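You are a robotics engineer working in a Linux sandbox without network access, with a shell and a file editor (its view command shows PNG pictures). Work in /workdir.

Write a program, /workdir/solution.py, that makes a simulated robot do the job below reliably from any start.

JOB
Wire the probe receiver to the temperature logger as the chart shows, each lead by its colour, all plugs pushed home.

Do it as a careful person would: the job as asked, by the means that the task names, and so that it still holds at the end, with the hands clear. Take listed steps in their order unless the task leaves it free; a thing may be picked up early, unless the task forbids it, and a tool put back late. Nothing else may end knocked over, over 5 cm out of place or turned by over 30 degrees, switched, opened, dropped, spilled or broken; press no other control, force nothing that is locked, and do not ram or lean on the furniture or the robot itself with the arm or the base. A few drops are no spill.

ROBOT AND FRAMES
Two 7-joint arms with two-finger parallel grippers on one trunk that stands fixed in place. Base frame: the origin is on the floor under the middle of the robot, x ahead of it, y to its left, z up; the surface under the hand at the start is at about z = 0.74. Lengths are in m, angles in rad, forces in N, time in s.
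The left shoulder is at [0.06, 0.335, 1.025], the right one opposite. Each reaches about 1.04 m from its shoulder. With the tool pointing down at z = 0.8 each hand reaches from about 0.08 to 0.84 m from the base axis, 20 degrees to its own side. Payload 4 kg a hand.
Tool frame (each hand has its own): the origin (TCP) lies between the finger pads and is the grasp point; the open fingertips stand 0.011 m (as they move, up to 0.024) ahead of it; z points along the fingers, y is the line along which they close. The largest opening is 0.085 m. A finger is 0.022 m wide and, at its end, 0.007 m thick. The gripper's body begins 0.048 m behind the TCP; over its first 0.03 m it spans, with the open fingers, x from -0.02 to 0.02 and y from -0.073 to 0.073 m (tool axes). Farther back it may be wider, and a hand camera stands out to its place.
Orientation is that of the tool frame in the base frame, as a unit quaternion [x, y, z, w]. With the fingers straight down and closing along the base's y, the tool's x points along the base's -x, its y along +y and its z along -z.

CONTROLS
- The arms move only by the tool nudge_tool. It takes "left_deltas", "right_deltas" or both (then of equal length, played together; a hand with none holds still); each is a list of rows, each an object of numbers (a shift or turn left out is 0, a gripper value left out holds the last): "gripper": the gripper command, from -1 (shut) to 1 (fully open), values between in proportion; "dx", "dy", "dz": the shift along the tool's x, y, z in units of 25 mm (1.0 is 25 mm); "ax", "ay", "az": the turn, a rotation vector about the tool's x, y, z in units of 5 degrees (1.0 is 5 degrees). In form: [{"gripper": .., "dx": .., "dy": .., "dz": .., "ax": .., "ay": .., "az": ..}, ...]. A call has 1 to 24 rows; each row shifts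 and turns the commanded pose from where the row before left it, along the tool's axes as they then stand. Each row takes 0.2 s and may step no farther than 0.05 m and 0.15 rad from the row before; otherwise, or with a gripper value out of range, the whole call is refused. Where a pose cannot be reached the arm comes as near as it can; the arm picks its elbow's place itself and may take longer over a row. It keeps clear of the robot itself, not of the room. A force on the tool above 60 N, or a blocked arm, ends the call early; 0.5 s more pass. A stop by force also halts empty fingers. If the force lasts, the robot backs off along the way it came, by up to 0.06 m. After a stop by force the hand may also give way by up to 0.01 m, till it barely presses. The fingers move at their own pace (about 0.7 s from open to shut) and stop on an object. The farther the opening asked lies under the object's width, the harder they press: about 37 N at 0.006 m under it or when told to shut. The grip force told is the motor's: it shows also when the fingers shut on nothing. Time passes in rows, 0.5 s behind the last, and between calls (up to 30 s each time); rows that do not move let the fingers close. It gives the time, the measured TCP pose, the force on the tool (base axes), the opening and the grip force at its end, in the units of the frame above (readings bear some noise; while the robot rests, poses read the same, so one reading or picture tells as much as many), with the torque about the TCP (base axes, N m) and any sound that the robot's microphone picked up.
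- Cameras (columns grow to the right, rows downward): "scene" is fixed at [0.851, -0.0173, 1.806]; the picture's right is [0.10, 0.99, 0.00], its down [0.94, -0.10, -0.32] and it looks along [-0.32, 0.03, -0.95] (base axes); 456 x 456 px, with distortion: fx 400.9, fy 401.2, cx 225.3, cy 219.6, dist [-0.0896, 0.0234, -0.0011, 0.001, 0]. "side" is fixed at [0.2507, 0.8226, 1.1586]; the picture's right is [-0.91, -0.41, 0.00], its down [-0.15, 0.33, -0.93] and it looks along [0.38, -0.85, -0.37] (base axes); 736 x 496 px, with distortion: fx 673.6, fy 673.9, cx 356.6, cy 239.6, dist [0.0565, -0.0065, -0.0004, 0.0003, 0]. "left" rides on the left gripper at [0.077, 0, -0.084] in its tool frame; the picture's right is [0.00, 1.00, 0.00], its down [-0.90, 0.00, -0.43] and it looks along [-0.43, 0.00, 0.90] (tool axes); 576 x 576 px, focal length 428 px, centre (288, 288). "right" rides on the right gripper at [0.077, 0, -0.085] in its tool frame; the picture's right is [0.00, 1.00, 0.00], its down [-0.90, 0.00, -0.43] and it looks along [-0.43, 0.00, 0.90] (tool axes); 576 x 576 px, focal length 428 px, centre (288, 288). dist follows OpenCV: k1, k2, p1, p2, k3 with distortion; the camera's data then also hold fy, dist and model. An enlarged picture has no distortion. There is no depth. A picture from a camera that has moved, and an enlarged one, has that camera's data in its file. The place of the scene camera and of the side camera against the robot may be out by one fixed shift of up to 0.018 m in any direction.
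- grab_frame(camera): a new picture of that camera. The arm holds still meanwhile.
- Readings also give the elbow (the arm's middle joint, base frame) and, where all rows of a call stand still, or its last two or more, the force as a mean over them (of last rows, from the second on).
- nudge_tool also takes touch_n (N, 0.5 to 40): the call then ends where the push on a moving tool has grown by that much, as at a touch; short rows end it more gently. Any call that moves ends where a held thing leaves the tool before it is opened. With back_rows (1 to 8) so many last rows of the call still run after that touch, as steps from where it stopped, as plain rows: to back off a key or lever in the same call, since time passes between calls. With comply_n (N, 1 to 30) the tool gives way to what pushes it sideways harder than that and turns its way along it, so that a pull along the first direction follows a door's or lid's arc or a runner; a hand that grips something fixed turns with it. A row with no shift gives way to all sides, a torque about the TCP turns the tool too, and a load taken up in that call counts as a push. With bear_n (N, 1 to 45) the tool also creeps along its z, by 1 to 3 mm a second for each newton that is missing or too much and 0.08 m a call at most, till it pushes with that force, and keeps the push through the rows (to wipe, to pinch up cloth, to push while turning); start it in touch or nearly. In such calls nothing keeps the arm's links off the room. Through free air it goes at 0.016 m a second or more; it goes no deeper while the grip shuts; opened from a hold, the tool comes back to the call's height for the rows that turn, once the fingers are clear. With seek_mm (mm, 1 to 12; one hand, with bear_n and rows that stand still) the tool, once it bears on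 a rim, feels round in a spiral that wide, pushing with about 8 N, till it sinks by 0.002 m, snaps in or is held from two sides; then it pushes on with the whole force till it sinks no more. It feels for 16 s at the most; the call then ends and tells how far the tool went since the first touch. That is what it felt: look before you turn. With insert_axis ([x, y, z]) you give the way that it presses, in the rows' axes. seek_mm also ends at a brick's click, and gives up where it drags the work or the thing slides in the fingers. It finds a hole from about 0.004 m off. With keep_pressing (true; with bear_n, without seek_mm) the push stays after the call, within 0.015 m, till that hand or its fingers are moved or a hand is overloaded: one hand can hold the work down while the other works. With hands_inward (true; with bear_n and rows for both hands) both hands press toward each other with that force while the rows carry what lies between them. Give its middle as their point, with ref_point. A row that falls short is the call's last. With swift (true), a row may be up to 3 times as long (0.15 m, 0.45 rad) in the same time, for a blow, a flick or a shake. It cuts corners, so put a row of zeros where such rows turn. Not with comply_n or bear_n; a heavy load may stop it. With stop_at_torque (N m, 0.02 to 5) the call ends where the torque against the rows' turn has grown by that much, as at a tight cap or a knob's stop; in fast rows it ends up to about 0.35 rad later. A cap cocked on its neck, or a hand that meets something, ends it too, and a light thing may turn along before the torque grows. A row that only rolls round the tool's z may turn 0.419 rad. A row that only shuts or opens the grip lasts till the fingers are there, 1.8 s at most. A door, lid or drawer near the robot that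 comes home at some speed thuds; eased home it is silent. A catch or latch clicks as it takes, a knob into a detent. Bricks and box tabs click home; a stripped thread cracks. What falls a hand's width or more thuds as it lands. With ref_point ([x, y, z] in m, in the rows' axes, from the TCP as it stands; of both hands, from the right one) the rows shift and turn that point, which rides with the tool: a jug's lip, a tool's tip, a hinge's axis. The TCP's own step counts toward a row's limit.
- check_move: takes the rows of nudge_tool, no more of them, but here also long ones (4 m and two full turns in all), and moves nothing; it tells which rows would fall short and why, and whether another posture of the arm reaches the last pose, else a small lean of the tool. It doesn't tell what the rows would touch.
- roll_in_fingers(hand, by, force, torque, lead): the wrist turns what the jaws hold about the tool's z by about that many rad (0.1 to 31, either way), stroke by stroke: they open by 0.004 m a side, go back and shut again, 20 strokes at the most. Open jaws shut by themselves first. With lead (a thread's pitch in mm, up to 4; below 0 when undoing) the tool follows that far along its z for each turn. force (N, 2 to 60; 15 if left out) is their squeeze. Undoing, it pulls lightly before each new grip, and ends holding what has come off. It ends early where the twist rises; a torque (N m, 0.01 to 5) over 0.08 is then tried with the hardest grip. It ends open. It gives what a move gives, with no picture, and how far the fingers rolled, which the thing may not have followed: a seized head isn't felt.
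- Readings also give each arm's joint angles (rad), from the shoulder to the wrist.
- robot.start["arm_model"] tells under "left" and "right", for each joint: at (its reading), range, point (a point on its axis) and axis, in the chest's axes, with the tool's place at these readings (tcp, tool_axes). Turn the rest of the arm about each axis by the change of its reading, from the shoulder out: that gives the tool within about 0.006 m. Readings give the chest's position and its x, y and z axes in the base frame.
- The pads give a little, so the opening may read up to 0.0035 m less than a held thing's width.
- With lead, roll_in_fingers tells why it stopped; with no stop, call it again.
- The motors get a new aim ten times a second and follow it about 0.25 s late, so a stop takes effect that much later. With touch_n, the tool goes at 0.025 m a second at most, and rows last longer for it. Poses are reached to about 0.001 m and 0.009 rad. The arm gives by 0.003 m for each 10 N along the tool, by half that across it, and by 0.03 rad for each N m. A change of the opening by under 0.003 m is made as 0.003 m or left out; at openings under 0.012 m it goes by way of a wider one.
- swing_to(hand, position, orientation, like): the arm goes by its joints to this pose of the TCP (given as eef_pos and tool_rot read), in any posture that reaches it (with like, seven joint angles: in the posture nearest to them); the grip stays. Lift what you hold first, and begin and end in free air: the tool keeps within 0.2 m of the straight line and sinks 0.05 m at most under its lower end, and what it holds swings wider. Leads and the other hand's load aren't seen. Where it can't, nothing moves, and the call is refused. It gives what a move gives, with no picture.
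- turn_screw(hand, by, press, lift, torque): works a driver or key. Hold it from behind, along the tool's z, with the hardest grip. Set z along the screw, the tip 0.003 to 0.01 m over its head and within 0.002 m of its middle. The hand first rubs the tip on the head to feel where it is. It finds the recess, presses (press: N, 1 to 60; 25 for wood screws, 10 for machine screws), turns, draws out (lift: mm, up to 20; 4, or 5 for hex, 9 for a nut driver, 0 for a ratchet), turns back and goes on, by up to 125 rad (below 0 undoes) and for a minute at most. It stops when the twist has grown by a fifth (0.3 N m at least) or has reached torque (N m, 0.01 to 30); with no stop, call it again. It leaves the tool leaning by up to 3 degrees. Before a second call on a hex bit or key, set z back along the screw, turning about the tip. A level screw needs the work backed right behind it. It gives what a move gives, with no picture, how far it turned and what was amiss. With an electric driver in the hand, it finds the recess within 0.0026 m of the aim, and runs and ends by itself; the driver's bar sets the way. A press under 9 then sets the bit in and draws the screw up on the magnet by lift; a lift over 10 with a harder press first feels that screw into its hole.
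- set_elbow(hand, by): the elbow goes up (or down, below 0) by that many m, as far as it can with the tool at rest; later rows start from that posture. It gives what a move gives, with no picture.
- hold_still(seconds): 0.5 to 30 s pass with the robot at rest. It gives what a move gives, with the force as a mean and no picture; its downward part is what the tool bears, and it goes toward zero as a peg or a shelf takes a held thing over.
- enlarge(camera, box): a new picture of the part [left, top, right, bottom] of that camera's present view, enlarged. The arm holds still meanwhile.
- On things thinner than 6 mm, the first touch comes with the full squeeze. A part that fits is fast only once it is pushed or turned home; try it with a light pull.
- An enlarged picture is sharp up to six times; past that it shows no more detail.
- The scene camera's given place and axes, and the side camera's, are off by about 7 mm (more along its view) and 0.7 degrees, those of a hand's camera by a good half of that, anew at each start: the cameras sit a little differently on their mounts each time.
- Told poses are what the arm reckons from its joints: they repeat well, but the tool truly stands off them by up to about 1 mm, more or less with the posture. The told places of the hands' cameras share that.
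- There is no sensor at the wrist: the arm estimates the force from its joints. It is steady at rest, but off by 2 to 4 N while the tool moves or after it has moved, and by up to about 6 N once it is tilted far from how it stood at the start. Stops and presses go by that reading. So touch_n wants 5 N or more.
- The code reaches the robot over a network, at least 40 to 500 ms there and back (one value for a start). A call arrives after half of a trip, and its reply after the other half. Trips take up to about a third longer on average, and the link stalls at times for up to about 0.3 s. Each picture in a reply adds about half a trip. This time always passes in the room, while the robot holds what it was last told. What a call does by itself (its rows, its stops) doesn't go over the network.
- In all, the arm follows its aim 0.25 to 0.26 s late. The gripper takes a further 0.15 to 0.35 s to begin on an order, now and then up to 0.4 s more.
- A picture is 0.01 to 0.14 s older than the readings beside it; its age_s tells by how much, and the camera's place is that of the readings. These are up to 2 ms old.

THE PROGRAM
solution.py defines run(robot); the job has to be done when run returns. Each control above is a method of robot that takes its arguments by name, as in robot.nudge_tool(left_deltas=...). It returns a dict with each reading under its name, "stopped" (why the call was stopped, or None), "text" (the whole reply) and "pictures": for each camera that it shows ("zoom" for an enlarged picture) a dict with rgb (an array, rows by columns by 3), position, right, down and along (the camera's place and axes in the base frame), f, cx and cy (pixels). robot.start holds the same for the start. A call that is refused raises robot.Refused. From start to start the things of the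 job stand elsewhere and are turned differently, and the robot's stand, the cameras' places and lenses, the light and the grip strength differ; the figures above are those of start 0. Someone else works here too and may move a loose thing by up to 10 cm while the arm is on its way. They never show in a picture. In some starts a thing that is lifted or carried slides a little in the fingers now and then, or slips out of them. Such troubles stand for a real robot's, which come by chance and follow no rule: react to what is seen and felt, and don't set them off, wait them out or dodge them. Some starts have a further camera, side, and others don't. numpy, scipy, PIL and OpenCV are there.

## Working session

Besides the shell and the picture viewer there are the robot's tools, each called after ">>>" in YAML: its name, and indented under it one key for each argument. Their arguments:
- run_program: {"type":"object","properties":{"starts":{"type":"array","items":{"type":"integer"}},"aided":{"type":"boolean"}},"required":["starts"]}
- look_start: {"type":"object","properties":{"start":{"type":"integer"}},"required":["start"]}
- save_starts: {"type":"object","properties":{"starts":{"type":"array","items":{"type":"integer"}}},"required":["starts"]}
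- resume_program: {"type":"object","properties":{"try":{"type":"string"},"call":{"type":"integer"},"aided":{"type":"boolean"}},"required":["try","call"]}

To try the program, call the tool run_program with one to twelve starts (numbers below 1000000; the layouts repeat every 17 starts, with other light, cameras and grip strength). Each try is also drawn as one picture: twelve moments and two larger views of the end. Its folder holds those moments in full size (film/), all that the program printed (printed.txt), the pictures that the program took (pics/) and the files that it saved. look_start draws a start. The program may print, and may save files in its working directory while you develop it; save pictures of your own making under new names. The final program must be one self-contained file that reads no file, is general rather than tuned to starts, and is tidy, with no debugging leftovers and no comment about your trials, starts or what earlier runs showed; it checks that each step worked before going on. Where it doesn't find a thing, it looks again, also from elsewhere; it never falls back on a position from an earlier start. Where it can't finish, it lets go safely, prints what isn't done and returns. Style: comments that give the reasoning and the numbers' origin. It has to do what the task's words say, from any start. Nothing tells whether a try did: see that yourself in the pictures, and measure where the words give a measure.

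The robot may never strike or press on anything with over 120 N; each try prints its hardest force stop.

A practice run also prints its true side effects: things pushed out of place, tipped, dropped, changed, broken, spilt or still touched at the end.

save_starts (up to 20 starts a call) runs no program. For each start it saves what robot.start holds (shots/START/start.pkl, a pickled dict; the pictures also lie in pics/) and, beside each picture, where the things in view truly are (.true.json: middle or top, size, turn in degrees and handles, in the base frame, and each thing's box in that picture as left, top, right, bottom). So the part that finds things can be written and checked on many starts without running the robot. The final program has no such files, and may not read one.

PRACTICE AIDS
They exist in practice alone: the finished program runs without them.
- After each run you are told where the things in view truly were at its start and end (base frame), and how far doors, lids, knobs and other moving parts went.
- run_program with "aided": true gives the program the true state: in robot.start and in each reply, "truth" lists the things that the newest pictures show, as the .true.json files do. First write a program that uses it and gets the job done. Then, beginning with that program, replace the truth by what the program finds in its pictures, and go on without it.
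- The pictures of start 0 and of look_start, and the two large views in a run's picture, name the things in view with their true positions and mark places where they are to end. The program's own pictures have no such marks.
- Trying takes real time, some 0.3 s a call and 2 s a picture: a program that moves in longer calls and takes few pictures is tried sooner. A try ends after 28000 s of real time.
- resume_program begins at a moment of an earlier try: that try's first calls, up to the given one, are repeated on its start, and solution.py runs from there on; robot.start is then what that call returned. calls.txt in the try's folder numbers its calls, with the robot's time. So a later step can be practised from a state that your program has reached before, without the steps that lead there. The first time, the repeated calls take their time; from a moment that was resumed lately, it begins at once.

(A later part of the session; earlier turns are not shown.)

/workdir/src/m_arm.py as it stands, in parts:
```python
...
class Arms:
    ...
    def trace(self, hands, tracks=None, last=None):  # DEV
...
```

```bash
        if self.held and under_other and np.linalg.norm((pose[0] - self.station)[:2]) < 0.15:
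            path = [pose, shifted(pose, 0.04 * heading(yaw_of(pose[1]))), gate, side]
        else:
            up = shifted(pose, max(LOOPS_Z + 0.04 - pose[0][2], 0) * UP)
            path = [pose, shifted(up, [0, 0.05 * SIDE[hand], 0]), (np.r_[side[0][:2], up[0][2]], side[1])]
        self.go({hand: path}, slack=np.inf, step=0.025)

    def regroup(self, at_boxes=False):
        """Notes what is still held, takes empty hands out of the way and a held lead clear of the boxes."""
        arms = self.arms
        for hand in HANDS:  # DEV
            arms.look(hand)  # DEV
        self.robot.grab_frame(camera="scene")  # DEV
        if self.held:
            arms.grip(self.held, 0)
            self.held = {hand: plug for hand, plug in self.held.items() if arms.width(hand) > EMPTY}
        for hand in HANDS:
            if hand not in self.held and arms.miss(hand, rest_pose(hand)) > 0.02:
                self.withdraw(hand)
        if at_boxes and len(self.held) == 2:
            self.rise()
            self.carry_to_front()
        elif at_boxes and self.held:
            # Straight up by the lead's length, which draws its loose end out from between the loops.
            (hand,) = self.held
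            position, axes = arms.pose(hand)
            self.go({hand: [within_reach(hand, (np.r_[position[:2], LOOPS_Z + 0.3], axes))]}, slack=0.1, step=0.015)
            self.robot.grab_frame(camera="scene")  # DEV

    def let_go(self):
        """Leaves the lead on the table and the hands empty."""
        if len(self.held) == 2:
            self.attempt(self.put_down, "left")
        if len(self.held) == 1:
            self.attempt(self.lay_down, *self.held)
        self.held = {}
        self.attempt(self.regroup)

    # ---- the whole

    def next_step(self, stuck):
        """(step, argument...) for the lead as it is now held; when `stuck`, a step back for a fresh hold."""
        if not self.held:
            return (self.pick,)
        if len(self.held) == 1:
            (holder,) = self.held
            return (self.lay_down, holder) if stuck else (self.take_hanging, OTHER[holder])
        poor = [hand for hand in self.held if stuck or not fit_for_socket(self.held[hand])]
        return (self.put_down, poor[0]) if poor else (self.set_in,)

    def wire(self, colour):
        """Three steps do it when all goes well; 24 leave room for several fresh beginnings."""
        self.colour, self.tried = colour, []
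        failures = 0
        for _ in range(24):
            self.save()  # DEV
            step = self.next_step(stuck=failures >= 2)
            log("STEP", self.arms.reading["clock"], step[0].__name__, step[1:])  # DEV
            at_boxes = step == (self.set_in,)
            if self.attempt(*step):
                failures = 0
                if at_boxes:
                    if not self.attempt(self.seat_plugs):
                        self.held = {}
                        self.attempt(self.regroup)
                    return
            else:
                failures += 1
                if not self.attempt(self.regroup, at_boxes):
                    self.attempt(self.regroup, at_boxes)
                if failures > 3:
                    self.let_go()
                    failures = 0
        self.let_go()

    def inspect(self, missing):
        """Strikes each (colour, box) that is seen home off the list; a plug that loops hide shows in another view."""
        self.overview()
        middle = self.bench.middle
        self.turn_back(middle)
        for y, yaw in ((-0.06, 180), (0.06, 180), (0, 150), (0, 200)):
            self.go({"right": [within_reach("right", eye_pose(middle + [0, y, 0], yaw, 20, 0.32))]}, slack=0.1)
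            view = self.arms.look("right")
            for colour, box in list(missing):
                plug, gap = fit_seated(view, self.bench.socket(colour, box), colour)
                log("FINAL", colour, box, "gap %.1f score %.2f" % (1000 * gap, plug.score))  # DEV
                if plug.score > CLEARLY_SEEN and gap < HOME_GAP:
                    missing.remove((colour, box))
            if not missing:
                break
        self.turn_back(middle)

    def run(self):
        shifts = np.array([[0, 0, 0], [-1, 1, 0], [1, -1, 0], [-1, -1, 0], [1.5, 1.5, 0]]) * 0.04
        if self.restore(): shifts = []  # DEV
        for shift in shifts:
            if self.attempt(self.survey, shift):
                break
            self.attempt(self.park, HANDS)
        if self.bench is None:
            print("Not done: no lead is wired, as the sockets or the chart could not be made out.")
            return
        # From right to left along the receiver, so that the left hand always leans over empty sockets.
        wiring = self.bench.wiring
        for colour in sorted(wiring, key=lambda colour: -wiring[colour]["receiver"]):
            if colour in self.done:  # DEV
                continue  # DEV
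            log("=====", colour, self.arms.reading["clock"])  # DEV
            self.wire(colour)
            self.done.append(colour)  # DEV
        missing = [(colour, box) for colour in wiring for box in BOX.values()]
        self.save()  # DEV
        self.attempt(self.inspect, missing)
        self.attempt(self.park, HANDS)
        for colour, box in missing:
            print(f"Not done: the {colour} plug is not seen home in the {box}.")
        if not missing:
            print("All leads are wired as the chart shows.")

    def save(self):  # DEV
        import pickle  # DEV
        b = self.bench  # DEV
        state = dict(rows={k: (*r.centre, r.yaw) for k, r in b.rows.items()}, wiring=b.wiring, prints=b.prints, station=self.station, done=self.done,  # DEV
                     held={h: (p.centre, p.axes, p.score) for h, p in self.held.items()}, cameras={h: (c.gain, c.mount) for h, c in self.arms.cameras.items()})  # DEV
        pickle.dump(state, open("state_%.1f.pkl" % self.arms.reading["clock"], "wb"))  # DEV
        log("STATE", "%.1f" % self.arms.reading["clock"], list(self.held))  # DEV

    def restore(self):  # DEV
        import pickle  # DEV
        if self.robot.start["clock"] == 0:  # DEV
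            return False  # DEV
        state = pickle.loads(RESUME)  # DEV
        self.bench = Bench({b: Row(*v) for b, v in state["rows"].items()}, state["prints"], state["wiring"])  # DEV
        self.station, self.done, self.bench.wired = state["station"], state["done"], list(state["done"])  # DEV
        self.held = {h: Plug(*v) for h, v in state["held"].items()}  # DEV
        for h, (gain, mount) in state["cameras"].items():  # DEV
            self.arms.cameras[h].gain, self.arms.cameras[h].mount = gain, mount  # DEV
        return True  # DEV


def run(robot):
    if robot.start["clock"] > 0:  # DEV
        robot.start["pictures"] = {h: {"rgb": np.ones((576, 576, 3))} for h in HANDS}  # DEV
    Job(robot).run()
E
mv src/k_bench.py src/l_k_bench.py; ls src
python - <<'E'
from ed import F
with F('a_base.py') as f:
    f.rep('''np.set_printoptions(precision=4''','''FAULTS = []  # DEV
np.set_printoptions(precision=4''')
with F('b_sockets.py') as f:
    f.rep('''def top_print(''','''def sightings_agree(rings, rows):
    """Whether no view saw a whole row elsewhere; the arm's own error makes for up to 2 mm, and twice that passes."""
    for box, row in rows.items():
        for view in {ring.view for ring in rings}:
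            gaps = [row.nearest(view.at_height(ring.pixel, row.centre[2]))[1]
                    for ring in rings if ring.box == box and ring.view is view]
            if len(gaps) > 4 and np.percentile(gaps, 30) > 0.004:
                return False
    return True


def top_print(''')
with F('d_plugs.py') as f:
    f.rep('''def hanging_guesses(view, colour, expected):
    """Poses, each fitted to this one view, for a plug that hangs pin down within 0.06 m of the expected place."""''','''def find_hanging(view, colour, expected):
    """The likeliest plug that hangs pin down within 0.06 m of the expected place, by this one view, or None."""''')
    f.rep('''    return sorted((plug for plug in plugs if np.linalg.norm(plug.centre - expected) < 0.06), key=lambda plug: -plug.score)
''','''    plugs = [plug for plug in plugs if np.linalg.norm(plug.centre - expected) < 0.06]
    return max(plugs, key=lambda plug: plug.score, default=None)
''')
    f.rep('''    """A plug that stands in that socket: only its depth and its turn about the pin are open."""''','''    """A plug that stands in that socket, and the gap under its body; only that and its turn about the pin are open."""''')
    f.rep('''(2.2,) + FINE, SEATED) for start in starts]
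    return max(fits, key=lambda plug: plug.score)''','''(2.2,) + FINE, SEATED) for start in starts]
    plug = max(fits, key=lambda plug: plug.score)
    return plug, plug.centre[2] - BODY[2] - socket[2]''')
    f.rep('''FAINT = 0.08  # a relative step in colour that is just clear of the pictures' grain


''','')
    f.rep('''COARSE, FINE =''','''FAINT = 0.08  # a relative step in colour that is just clear of the pictures' grain
# Shares of the outline that lie on edges: a plug is there if half of it does, and beyond doubt at two thirds.
SEEN, CLEARLY_SEEN = 0.5, 0.65
HOME_GAP = 0.0025  # a plug with less than this under its body is past its snap
COARSE, FINE =''')
    f.rep('''    plug = Plug(centre, axes, float(np.mean(shares)))
    plug.slack = slack  # DEV
    return plug
''','''    return Plug(centre, axes, float(np.mean(shares)))
''')
with F('l_holds.py') as f:
    f.rep('0.002 < corners[1, 0] < 0.012','0.002 < corners[1, 0] < 0.0135')
with F('m_arm.py') as f:
    f.sub('''        """Goes to a pose by the joints''','''        self.trace([hand])''','''        """Goes to a pose by the joints, ending in the posture nearest to `like`; if that is refused, by rows."""
        position, quaternion = pose[0].tolist(), Rotation.from_matrix(pose[1]).as_quat().tolist()
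        try:
            self.reading = self.robot.swing_to(hand=hand, position=position, orientation=quaternion, like=like)
        except self.robot.Refused:
            self.move({hand: [pose]})
''')
E
sed -i 's/^FAULTS = \[\]/FAULTS = ["lift", "lane1 left", "moved", "front right", "station", "lane2 right", "rows", "holder", "lane2 left", "lane1 right", "front left", "lane0 right"]/' src/a_base.py; ./build.sh; grep -n "^FAULTS" solution.py; python - <<'E'
import ast,builtins,sys
src=open('/workdir/solution.py').read()
t=ast.parse(src)
names={n.id for n in ast.walk(t) if isinstance(n,ast.Name) and isinstance(n.ctx,ast.Store)}|{n.name for n in ast.walk(t) if isinstance(n,(ast.FunctionDef,ast.ClassDef))}|{a.arg for n in ast.walk(t) if isinstance(n,ast.arguments) for a in n.args+n.kwonlyargs+[x for x in (n.vararg,n.kwarg) if x]}|{(a.asname or a.name) for n in ast.walk(t) if isinstance(n,(ast.Import,ast.ImportFrom)) for a in n.names}
print({n.id for n in ast.walk(t) if isinstance(n,ast.Name)}-names-set(dir(builtins)))
attrs={n.attr for n in ast.walk(t) if isinstance(n,ast.Attribute) and isinstance(n.value,ast.Name) and n.value.id=='self'}
defs={n.attr for n in ast.walk(t) if isinstance(n,ast.Attribute) and isinstance(n.ctx,ast.Store)}|{n.name for n in ast.walk(t) if isinstance(n,ast.FunctionDef)}
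print(attrs-defs)
E
```

```text
a_base.py
b_sockets.py
d_plugs.py
e_chart.py
l_holds.py
l_k_bench.py
m_arm.py
n_job.py
23:FAULTS = ["lift", "lane1 left", "moved", "front right", "station", "lane2 right", "rows", "holder", "lane2 left", "lane1 right", "front left", "lane0 right"]  # DEV
{'trouble', 'RESUME'}
{'faulted', '__dict__'}
```

>>> run_program:
  starts: [1,2,3,5,7,12,15,106]
  aided: true

```text
start 1: the program crashed; ended at 2058 s after 1136 calls; force stops 0; side effects: orange lead b is still touched; orange lead is still touched; picture: runs/026_start1/film.png
truly, at the start (base frame, m): red lead middle [0.549, -0.399, 0.742]; red plug middle [0.69, -0.345, 0.747], turned -69.0 degrees; red plug middle [0.407, -0.454, 0.747], turned -69.0 degrees; orange lead middle [0.552, 0.213, 0.743]; orange plug middle [0.703, 0.211, 0.747], turned -92.0 degrees; orange plug middle [0.401, 0.214, 0.747], turned -91.0 degrees; purple lead middle [0.733, 0.251, 0.749]; purple plug middle [0.884, 0.247, 0.747], turned -92.0 degrees; purple plug middle [0.581, 0.257, 0.747], turned -92.0 degrees; blue lead middle [0.538, -0.236, 0.743]; blue plug middle [0.686, -0.271, 0.747], turned -105.0 degrees; blue plug middle [0.39, -0.202, 0.747], turned -103.0 degrees; white lead middle [0.75, 0.363, 0.742]; white plug middle [0.897, 0.328, 0.747], turned -103.0 degrees; white plug middle [0.602, 0.397, 0.747], turned -103.0 degrees; yellow lead middle [0.662, 0.254, 0.743]
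truly, at the end (base frame, m): red lead middle [0.554, -0.408, 0.742]; red plug middle [0.692, -0.351, 0.747], turned -62.0 degrees; red plug middle [0.408, -0.454, 0.747], turned -71.0 degrees; orange lead middle [0.437, 0.054, 1.025]; orange plug middle [0.437, 0.048, 0.891], turned -56.0 degrees; orange plug middle [0.388, 0.075, 1.03], turned 44.0 degrees; purple lead middle [0.594, -0.068, 0.871]; purple plug middle [0.671, -0.022, 0.804], turned -8.0 degrees; purple plug middle [0.56, -0.07, 0.793], turned -179.0 degrees; blue lead middle [0.617, -0.054, 0.84]; blue plug middle [0.67, -0.063, 0.795], turned -92.0 degrees; blue plug middle [0.558, 0.006, 0.793], turned -92.0 degrees; white lead middle [0.58, -0.08, 0.859]; white plug middle [0.669, -0.101, 0.793], turned -6.0 degrees; white plug middle [0.559, -0.032, 0.793], turned 179.0 degrees; yellow lead middle [0.628, -0.032, 0.773]
too many troubles

start 2: the program crashed; ended at 1478 s after 830 calls; force stops 0; side effects: none; picture: runs/026_start2/film.png
truly, at the start (base frame, m): red lead middle [0.774, -0.258, 0.742]; red plug middle [0.918, -0.304, 0.747], turned -108.0 degrees; red plug middle [0.629, -0.212, 0.747], turned -108.0 degrees; orange lead middle [0.557, 0.225, 0.744]; orange plug middle [0.709, 0.233, 0.747], turned -90.0 degrees; orange plug middle [0.406, 0.228, 0.747], turned -89.0 degrees; purple lead middle [0.664, 0.291, 0.742]; purple plug middle [0.815, 0.298, 0.747], turned -87.0 degrees; purple plug middle [0.512, 0.284, 0.747], turned -87.0 degrees; blue lead middle [0.597, -0.254, 0.742]; blue plug middle [0.748, -0.262, 0.747], turned -93.0 degrees; blue plug middle [0.446, -0.245, 0.747], turned -93.0 degrees; white lead middle [0.576, 0.383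, 0.742]; white plug middle [0.725, 0.358, 0.747], turned -99.0 degrees; white plug middle [0.426, 0.408, 0.747], turned -99.0 degrees; yellow lead middle [0.661, 0.215, 0.742]
truly, at the end (base frame, m): red lead middle [0.774, -0.258, 0.742]; red plug middle [0.918, -0.304, 0.747], turned -108.0 degrees; red plug middle [0.629, -0.212, 0.747], turned -108.0 degrees; orange lead middle [0.548, 0.205, 0.743]; orange plug middle [0.699, 0.215, 0.747], turned -88.0 degrees; orange plug middle [0.407, 0.227, 0.747], turned -102.0 degrees; purple lead middle [0.664, 0.291, 0.742]; purple plug middle [0.815, 0.298, 0.747], turned -87.0 degrees; purple plug middle [0.512, 0.284, 0.747], turned -87.0 degrees; blue lead middle [0.597, -0.254, 0.742]; blue plug middle [0.748, -0.262, 0.747], turned -93.0 degrees; blue plug middle [0.446, -0.245, 0.747], turned -93.0 degrees; white lead middle [0.448, 0.026, 0.76]; white plug middle [0.407, 0.134, 0.751], turned -99.0 degrees; white plug middle [0.445, -0.05, 0.75], turned -102.0 degrees; yellow lead middle [0.637, -0.131, 0.864]
too many troubles

start 3: the program crashed; ended at 1732 s after 932 calls; force stops 1, the hardest at 60 N; side effects: purple lead a is still touched; picture: runs/026_start3/film.png
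truly, at the start (base frame, m): red lead middle [0.721, -0.292, 0.743]; red plug middle [0.872, -0.288, 0.747], turned -90.0 degrees; red plug middle [0.57, -0.296, 0.747], turned -89.0 degrees; orange lead middle [0.633, 0.155, 0.743]; orange plug middle [0.78, 0.173, 0.747], turned -78.0 degrees; orange plug middle [0.484, 0.112, 0.747], turned -78.0 degrees; purple lead middle [0.778, 0.349, 0.742]; purple plug middle [0.926, 0.392, 0.747], turned -77.0 degrees; purple plug middle [0.631, 0.323, 0.747], turned -77.0 degrees; blue lead middle [0.596, -0.2, 0.742]; blue plug middle [0.746, -0.223, 0.747], turned -99.0 degrees; blue plug middle [0.446, -0.176, 0.747], turned -99.0 degrees; white lead middle [0.654, 0.377, 0.742]; white plug middle [0.805, 0.389, 0.747], turned -86.0 degrees; white plug middle [0.503, 0.365, 0.747], turned -86.0 degrees; yellow lead middle [0.591, 0.3, 0.742]
truly, at the end (base frame, m): red lead middle [0.744, -0.298, 0.742]; red plug middle [0.897, -0.284, 0.747], turned -86.0 degrees; red plug middle [0.589, -0.301, 0.747], turned -97.0 degrees; orange lead middle [0.633, 0.155, 0.743]; orange plug middle [0.78, 0.173, 0.747], turned -78.0 degrees; orange plug middle [0.484, 0.112, 0.747], turned -78.0 degrees; purple lead middle [0.57, -0.026, 1.119]; purple plug middle [0.586, 0.002, 1.2], turned -13.0 degrees; purple plug middle [0.567, -0.03, 0.96], turned -54.0 degrees; blue lead middle [0.664, -0.03, 0.826]; blue plug middle [0.617, 0.013, 0.793], turned 89.0 degrees; blue plug middle [0.713, -0.014, 0.793], turned 1.0 degrees; white lead middle [0.595, -0.062, 0.799]; white plug middle [0.561, 0.01, 0.791], turned 105.0 degrees; white plug middle [0.596, -0.019, 0.79], turned -56.0 degrees; yellow lead middle [0.649,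 -0.088, 0.822]
too many troubles

start 5: the program crashed; ended at 1825 s after 1088 calls; force stops 1, the hardest at 60 N; side effects: purple lead b is still touched; purple lead is still touched; picture: runs/026_start5/film.png
truly, at the start (base frame, m): red lead middle [0.557, -0.414, 0.742]; red plug middle [0.701, -0.458, 0.747], turned -107.0 degrees; red plug middle [0.412, -0.368, 0.747], turned -107.0 degrees; orange lead middle [0.589, 0.178, 0.743]; orange plug middle [0.737, 0.21, 0.748], turned -78.0 degrees; orange plug middle [0.441, 0.146, 0.747], turned -78.0 degrees; purple lead middle [0.566, 0.327, 0.742]; purple plug middle [0.715, 0.29, 0.747], turned -103.0 degrees; purple plug middle [0.415, 0.359, 0.747], turned -98.0 degrees; blue lead middle [0.575, -0.227, 0.742]; blue plug middle [0.717, -0.279, 0.747], turned -110.0 degrees; blue plug middle [0.433, -0.174, 0.747], turned -110.0 degrees; white lead middle [0.561, 0.326, 0.744]; white plug middle [0.699, 0.36, 0.747], turned -82.0 degrees; white plug middle [0.421, 0.279, 0.747], turned -74.0 degrees; yellow lead middle [0.715, 0.239, 0.743]
truly, at the end (base frame, m): red lead middle [0.557, -0.414, 0.742]; red plug middle [0.701, -0.458, 0.747], turned -107.0 degrees; red plug middle [0.412, -0.368, 0.747], turned -107.0 degrees; orange lead middle [0.639, 0.271, 0.742]; orange plug middle [0.637, 0.214, 0.747], turned 149.0 degrees; orange plug middle [0.526, 0.209, 0.747], turned -37.0 degrees; purple lead middle [0.537, 0.01, 1.148]; purple plug middle [0.537, 0.006, 0.998], turned 76.0 degrees; purple plug middle [0.569, -0.003, 1.22], turned 77.0 degrees; blue lead middle [0.645, -0.044, 0.846]; blue plug middle [0.689, -0.033, 0.795], turned -90.0 degrees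; blue plug middle [0.578, 0.013, 0.793], turned 179.0 degrees; white lead middle [0.664, -0.022, 0.784]; white plug middle [0.63, 0.018, 0.75], turned -10.0 degrees; white plug middle [0.613, -0.025, 0.783], turned -131.0 degrees; yellow lead middle [0.658, -0.142, 0.837]
too many troubles

start 7: the program crashed; ended at 1487 s after 852 calls; force stops 0; side effects: none; picture: runs/026_start7/film.png
truly, at the start (base frame, m): red lead middle [0.55, -0.287, 0.743]; red plug middle [0.702, -0.279, 0.747], turned -89.0 degrees; red plug middle [0.398, -0.298, 0.747], turned -86.0 degrees; orange lead middle [0.645, 0.198, 0.743]; orange plug middle [0.797, 0.189, 0.747], turned -93.0 degrees; orange plug middle [0.494, 0.206, 0.747], turned -93.0 degrees; purple lead middle [0.565, 0.333, 0.743]; purple plug middle [0.715, 0.323, 0.747], turned -94.0 degrees; purple plug middle [0.414, 0.342, 0.747], turned -93.0 degrees; blue lead middle [0.668, -0.304, 0.743]; blue plug middle [0.82, -0.297, 0.747], turned -88.0 degrees; blue plug middle [0.516, -0.31, 0.747], turned -89.0 degrees; white lead middle [0.621, 0.355, 0.743]; white plug middle [0.763, 0.407, 0.747], turned -70.0 degrees; white plug middle [0.479, 0.301, 0.747], turned -69.0 degrees; yellow lead middle [0.755, 0.203, 0.743]
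truly, at the end (base frame, m): red lead middle [0.626, -0.315, 0.742]; red plug middle [0.781, -0.312, 0.747], turned -91.0 degrees; red plug middle [0.47, -0.309, 0.747], turned -100.0 degrees; orange lead middle [0.67, 0.211, 0.742]; orange plug middle [0.824, 0.214, 0.747], turned -84.0 degrees; orange plug middle [0.515, 0.207, 0.747], turned -84.0 degrees; purple lead middle [0.57, 0.302, 0.759]; purple plug middle [0.726, 0.286, 0.749], turned -9.0 degrees; purple plug middle [0.419, 0.325, 0.747], turned -178.0 degrees; blue lead middle [0.579, -0.022, 0.8]; blue plug middle [0.592, 0.024, 0.749], turned 19.0 degrees; blue plug middle [0.593, -0.087, 0.757], turned 2.0 degrees; white lead middle [0.619, -0.084, 0.858]; white plug middle [0.559, -0.043, 0.793], turned 180.0 degrees; white plug middle [0.648, -0.088, 0.793], turned -1.0 degrees; yellow lead middle [0.595, -0.163, 0.85]
too many troubles

start 12: the program crashed; ended at 1512 s after 865 calls; force stops 0; side effects: none; picture: runs/026_start12/film.png
truly, at the start (base frame, m): red lead middle [0.54, -0.317, 0.742]; red plug middle [0.689, -0.289, 0.747], turned -79.0 degrees; red plug middle [0.391, -0.346, 0.747], turned -79.0 degrees; orange lead middle [0.55, 0.147, 0.742]; orange plug middle [0.7, 0.126, 0.747], turned -98.0 degrees; orange plug middle [0.4, 0.167, 0.747], turned -98.0 degrees; purple lead middle [0.548, 0.274, 0.742]; purple plug middle [0.696, 0.244, 0.747], turned -101.0 degrees; purple plug middle [0.399, 0.303, 0.747], turned -101.0 degrees; blue lead middle [0.599, -0.364, 0.742]; blue plug middle [0.747, -0.334, 0.747], turned -78.0 degrees; blue plug middle [0.451, -0.395, 0.747], turned -78.0 degrees; white lead middle [0.626, 0.345, 0.742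]; white plug middle [0.777, 0.339, 0.747], turned -92.0 degrees; white plug middle [0.474, 0.35, 0.747], turned -92.0 degrees; yellow lead middle [0.705, 0.178, 0.742]
truly, at the end (base frame, m): red lead middle [0.54, -0.317, 0.742]; red plug middle [0.689, -0.289, 0.747], turned -79.0 degrees; red plug middle [0.391, -0.346, 0.747], turned -79.0 degrees; orange lead middle [0.55, 0.147, 0.742]; orange plug middle [0.7, 0.126, 0.747], turned -98.0 degrees; orange plug middle [0.4, 0.167, 0.747], turned -98.0 degrees; purple lead middle [0.548, 0.274, 0.742]; purple plug middle [0.696, 0.244, 0.747], turned -101.0 degrees; purple plug middle [0.399, 0.303, 0.747], turned -101.0 degrees; blue lead middle [0.593, -0.026, 0.801]; blue plug middle [0.503, -0.031, 0.795], turned -121.0 degrees; blue plug middle [0.603, 0.066, 0.786], turned 90.0 degrees; white lead middle [0.624, -0.117, 0.831]; white plug middle [0.671, -0.127, 0.793], turned 92.0 degrees; white plug middle [0.573, -0.084, 0.793], turned 179.0 degrees; yellow lead middle [0.408, 0.019, 0.749]
too many troubles

start 15: the program crashed; ended at 2188 s after 1285 calls; force stops 0; side effects: none; picture: runs/026_start15/film.png
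truly, at the start (base frame, m): red lead middle [0.771, -0.289, 0.742]; red plug middle [0.923, -0.284, 0.747], turned -88.0 degrees; red plug middle [0.62, -0.294, 0.747], turned -88.0 degrees; orange lead middle [0.635, 0.141, 0.742]; orange plug middle [0.786, 0.148, 0.747], turned -87.0 degrees; orange plug middle [0.483, 0.134, 0.747], turned -87.0 degrees; purple lead middle [0.814, 0.23, 0.742]; purple plug middle [0.964, 0.21, 0.747], turned -97.0 degrees; purple plug middle [0.663, 0.249, 0.747], turned -98.0 degrees; blue lead middle [0.609, -0.224, 0.742]; blue plug middle [0.76, -0.235, 0.747], turned -95.0 degrees; blue plug middle [0.458, -0.212, 0.747], turned -95.0 degrees; white lead middle [0.584, 0.391, 0.742]; white plug middle [0.725, 0.448, 0.747], turned -68.0 degrees; white plug middle [0.444, 0.334, 0.747], turned -68.0 degrees; yellow lead middle [0.663, 0.216, 0.742]
truly, at the end (base frame, m): red lead middle [0.882, -0.335, 0.758]; red plug middle [0.858, -0.322, 0.747], turned -48.0 degrees; red plug middle [0.804, -0.235, 0.75], turned 159.0 degrees; orange lead middle [0.659, 0.032, 0.82]; orange plug middle [0.712, 0.022, 0.793], turned -1.0 degrees; orange plug middle [0.601, 0.06, 0.793], turned 168.0 degrees; purple lead middle [0.645, -0.039, 0.842]; purple plug middle [0.571, -0.089, 0.793], turned 168.0 degrees; purple plug middle [0.712, -0.015, 0.793], turned 89.0 degrees; blue lead middle [0.464, 0.021, 0.755]; blue plug middle [0.394, 0.058, 0.753], turned 163.0 degrees; blue plug middle [0.455, -0.082, 0.747], turned 91.0 degrees; white lead middle [0.63, -0.104, 0.852]; white plug middle [0.711, -0.091, 0.793], turned -2.0 degrees; white plug middle [0.578, -0.051, 0.793], turned 169.0 degrees; yellow lead middle [0.632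, -0.188, 0.848]
too many troubles

start 106: the program crashed; ended at 1744 s after 950 calls; force stops 0; side effects: purple lead a is still touched; picture: runs/026_start106/film.png
truly, at the start (base frame, m): red lead middle [0.636, -0.282, 0.744]; red plug middle [0.782, -0.233, 0.747], turned -77.0 degrees; red plug middle [0.493, -0.338, 0.747], turned -70.0 degrees; orange lead middle [0.711, 0.291, 0.742]; orange plug middle [0.862, 0.307, 0.747], turned -84.0 degrees; orange plug middle [0.56, 0.274, 0.747], turned -84.0 degrees; purple lead middle [0.778, 0.378, 0.742]; purple plug middle [0.928, 0.354, 0.747], turned -99.0 degrees; purple plug middle [0.629, 0.402, 0.747], turned -99.0 degrees; blue lead middle [0.629, -0.172, 0.742]; blue plug middle [0.78, -0.169, 0.747], turned -89.0 degrees; blue plug middle [0.477, -0.175, 0.747], turned -89.0 degrees; white lead middle [0.697, 0.48, 0.742]; white plug middle [0.84, 0.53, 0.747], turned -71.0 degrees; white plug middle [0.554, 0.43, 0.747], turned -71.0 degrees; yellow lead middle [0.576, 0.339, 0.742]
truly, at the end (base frame, m): red lead middle [0.634, -0.279, 0.757]; red plug middle [0.774, -0.206, 0.749], turned -148.0 degrees; red plug middle [0.496, -0.351, 0.747], turned -89.0 degrees; orange lead middle [0.711, 0.291, 0.742]; orange plug middle [0.862, 0.307, 0.747], turned -84.0 degrees; orange plug middle [0.56, 0.274, 0.747], turned -84.0 degrees; purple lead middle [0.582, 0.053, 1.125]; purple plug middle [0.599, 0.08, 1.204], turned -11.0 degrees; purple plug middle [0.579, 0.05, 0.966], turned -66.0 degrees; blue lead middle [0.688, 0.053, 0.848]; blue plug middle [0.621, 0.104, 0.793], turned 91.0 degrees; blue plug middle [0.725, 0.059, 0.793], turned 92.0 degrees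; white lead middle [0.633, 0.032, 0.797]; white plug middle [0.57, 0.11, 0.791], turned 141.0 degrees; white plug middle [0.614, 0.037, 0.789], turned -80.0 degrees; yellow lead middle [0.702, -0.047, 0.839]
too many troubles
```

```bash
cd /workdir && cat > fs.sh <<'E'
#!/bin/sh
# one line per lead: faults, steps and troubles
for d in "$@"; do echo "## $d $(tail -1 runs/$d/calls.txt | cut -d' ' -f2) | $(tr '\n' ' ' < runs/$d/printed.txt | cut -c1-160)"
python - "$d" <<'P'
import sys,re
S={'a plug left the fingers':'lost','a move was stopped':'stop','a pose is out of reach':'reach','injected slip':'inj','no plug of the lead is to be seen':'noplug','the plug is no longer there':'gone','the fingers missed the plug':'miss','the hanging plug is not to be seen':'unseen','the plug does not hang free':'notfree','a plug has slid in the fingers':'slid','a pin did not find its hole':'hole'}
o=''
for l in open(f'runs/{sys.argv[1]}/trace.txt'):
    p=l.split()
    if not p: continue
    if p[0]=='=====': o+='\n %s@%d '%(p[1],float(p[2]))
    if p[0]=='STEP': o+={'pick':'P','take_hanging':'t','put_down':'p','lay_down':'l','set_in':'s'}[p[2]]
    if p[0]=='FAULT': o+='<%s@%d>'%(re.sub(r"[\[\]',]",'',' '.join(p[2:-1])),float(p[1]))
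    if p[0]=='TROUBLE' and 'inject' not in l:
        m=' '.join(p[3:]); o+='(%s%s@%d)'%('' if p[2] in('pick','take_hanging','put_down','lay_down','set_in') else p[2]+':',S.get(m,m[:30]),float(p[1]))
    if p[0]=='NOTE' and 'thud' in l: o+='*'
print('\n'.join(x[:int(__import__('os').environ.get('W',230))] for x in o.split('\n') if x))
P
done
E
chmod +x fs.sh; ./fs.sh $(cd runs; ls -d 026_*)
```

```text
## 026_start1 2058.2 | too many troubles 
 green@46 Pts<front left@102>ts
 yellow@199 Ptpts<lane0 right@299>*t(reach@314)l(reach@320)l(reach@325)(reach@331)P*(gone@390)P(gone@446)P(gone@498)P(gone@552)P(gone@610)P(gone@669)P(gone@727)P(gone@783)P(gone@844)P(gone@904)P(gone@960)P(gone@1014)P(gone@1076)P(
 white@1254 Pt<lift@1274>*Pts
 blue@1391 Ptpts<lane1 left@1495>*t(reach@1516)lPt(notfree@1579)t(notfree@1602)lPts
 purple@1748 P<moved@1764>(gone@1768)Pts
 orange@1933 Pts<front right@2004>s(slid@2023)pt(unseen@2058)
## 026_start106 1744.1 | too many troubles 
 green@47 Pt<holder@97>*t(notfree@129)lPts
 yellow@257 Pts<lane2 left@325>ts
 white@412 Pts<lane1 right@481>t(reach@497)l(reach@502)l(reach@507)(reach@512)*P(gone@538)P(gone@561)P(gone@619)P(gone@685)P(gone@729)P(gone@785)P(gone@841)P(gone@897)P(gone@958)P(gone@1014)P(gone@1073)P(gone@1128)P(gone@1191)P(go
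 blue@1505 Pts<front left@1565>*ts
 purple@1654 Pts<lane0 right@1718>t(reach@1733)l(reach@1738)l(reach@1744)
## 026_start12 1511.5 | too many troubles 
 green@49 Pts<lane2 left@113>ts
 yellow@212 Ptpts<lane1 right@307>t(reach@323)l(reach@328)l(reach@333)(reach@338)*Ptpt(unseen@436)t(unseen@455)lPt(unseen@518)t(unseen@538)lPt(unseen@603)t(unseen@622)lP(miss@663)P(miss@692)
 white@704 Pts<front left@764>ts
 blue@862 Pts<lane0 right@919>*t(reach@935)l(reach@940)l(reach@945)(reach@949)*P(gone@986)P(gone@1035)P(gone@1087)P(gone@1139)P(gone@1196)P(gone@1249)P(gone@1299)P(gone@1352)P(gone@1408)P(gone@1459)P(gone@1511)
## 026_start15 2187.8 | too many troubles 
 green@46 Pts<rows@99>
 yellow@155 Pt<holder@206>*ts
 white@281 Pts<lane2 left@348>ts
 blue@446 Ptpts<lane1 right@553>t(reach@567)l(reach@572)l(reach@577)(reach@581)*Ptpt(notfree@714)t(notfree@735)lPtpt(notfree@835)t(notfree@856)lPt(notfree@914)t(notfree@934)l
 purple@962 Ptpts<front left@1054>*ts
 orange@1160 Pts<lane0 right@1231>s(slid@1248)ptpts
 red@1375 Pt<lift@1395>*P(gone@1462)P(gone@1514)P(gone@1573)P(gone@1633)P(gone@1683)P(gone@1742)P(gone@1801)P(gone@1865)P(gone@1916)P(gone@1964)P(gone@2021)P(gone@2081)P(gone@2141)P(noplug@2187)
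## 026_start2 1477.5 | too many troubles 
 green@52 Pts<lane0 right@112>*t(reach@128)l(reach@135)l(reach@140)(reach@146)*P(gone@216)P(gone@274)P(gone@328)P(gone@383)P(gone@443)P(gone@501)P(noplug@554)P(noplug@594)P(noplug@634)P(gone@678)P(noplug@728)P(noplug@767)P(noplug@
 yellow@1010 Pt<lift@1030>*P(miss@1056)Pts
 white@1184 Pts<lane1 left@1259>*t(unseen@1293)lPtpt(notfree@1396)t(notfree@1419)lP(gone@1453)P(gone@1477)
## 026_start3 1731.5 | too many troubles 
 green@49 Pt<holder@99>*ts
 yellow@196 Pts<lane2 left@265>ts
 white@362 Pts<lane1 right@442>t(reach@458)l(reach@464)l(reach@469)(reach@475)*P(gone@520)P(gone@577)P(gone@633)P(gone@703)P(gone@768)P(reach@798)P(gone@860)P(gone@921)P(gone@984)P(gone@1019)P(gone@1077)P(reach@1135)P(gone@1189)P(
 blue@1495 Pts<front left@1552>*ts
 purple@1637 Pts<lane0 right@1698>t(reach@1714)l(reach@1720)l(reach@1726)(reach@1731)
## 026_start5 1825.0 | too many troubles 
 green@45 Pt<holder@93>*ts
 yellow@179 Pts<lane2 left@253>ts
 white@386 Pts<lane1 right@452>t(reach@466)l(reach@471)l(reach@475)(reach@480)*P(gone@521)P(gone@568)P(gone@624)P(gone@676)P(gone@729)P(gone@778)P(gone@832)P(gone@890)P(gone@944)P(gone@998)P(gone@1056)P(gone@1108)P(gone@1166)P(gon
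 blue@1437 P(gone@1452)Ptpts<front left@1559>*ts
 purple@1710 Ptpts<lane0 right@1801>*t(reach@1816)l(reach@1820)l(reach@1825)
## 026_start7 1486.6 | too many troubles 
 green@49 P<moved@54>(gone@60)Pts
 yellow@181 Ptpts<front right@280>t(reach@296)l(reach@302)l(reach@307)(reach@312)*Pt(notfree@373)t(notfree@396)l(reach@415)l(reach@433)(reach@451)Pt(unseen@514)t(unseen@533)lPt(miss@607)tpts
 white@726 Pt<station@758>*Pts
 blue@877 Ptpts<lane2 right@988>t(reach@1006)l(reach@1012)l(reach@1017)(reach@1023)*P(noplug@1084)P(noplug@1121)P(noplug@1160)P(noplug@1201)P(noplug@1243)P(noplug@1283)P(noplug@1324)P(noplug@1364)P(noplug@1406)P(noplug@1445)P(nopl
```

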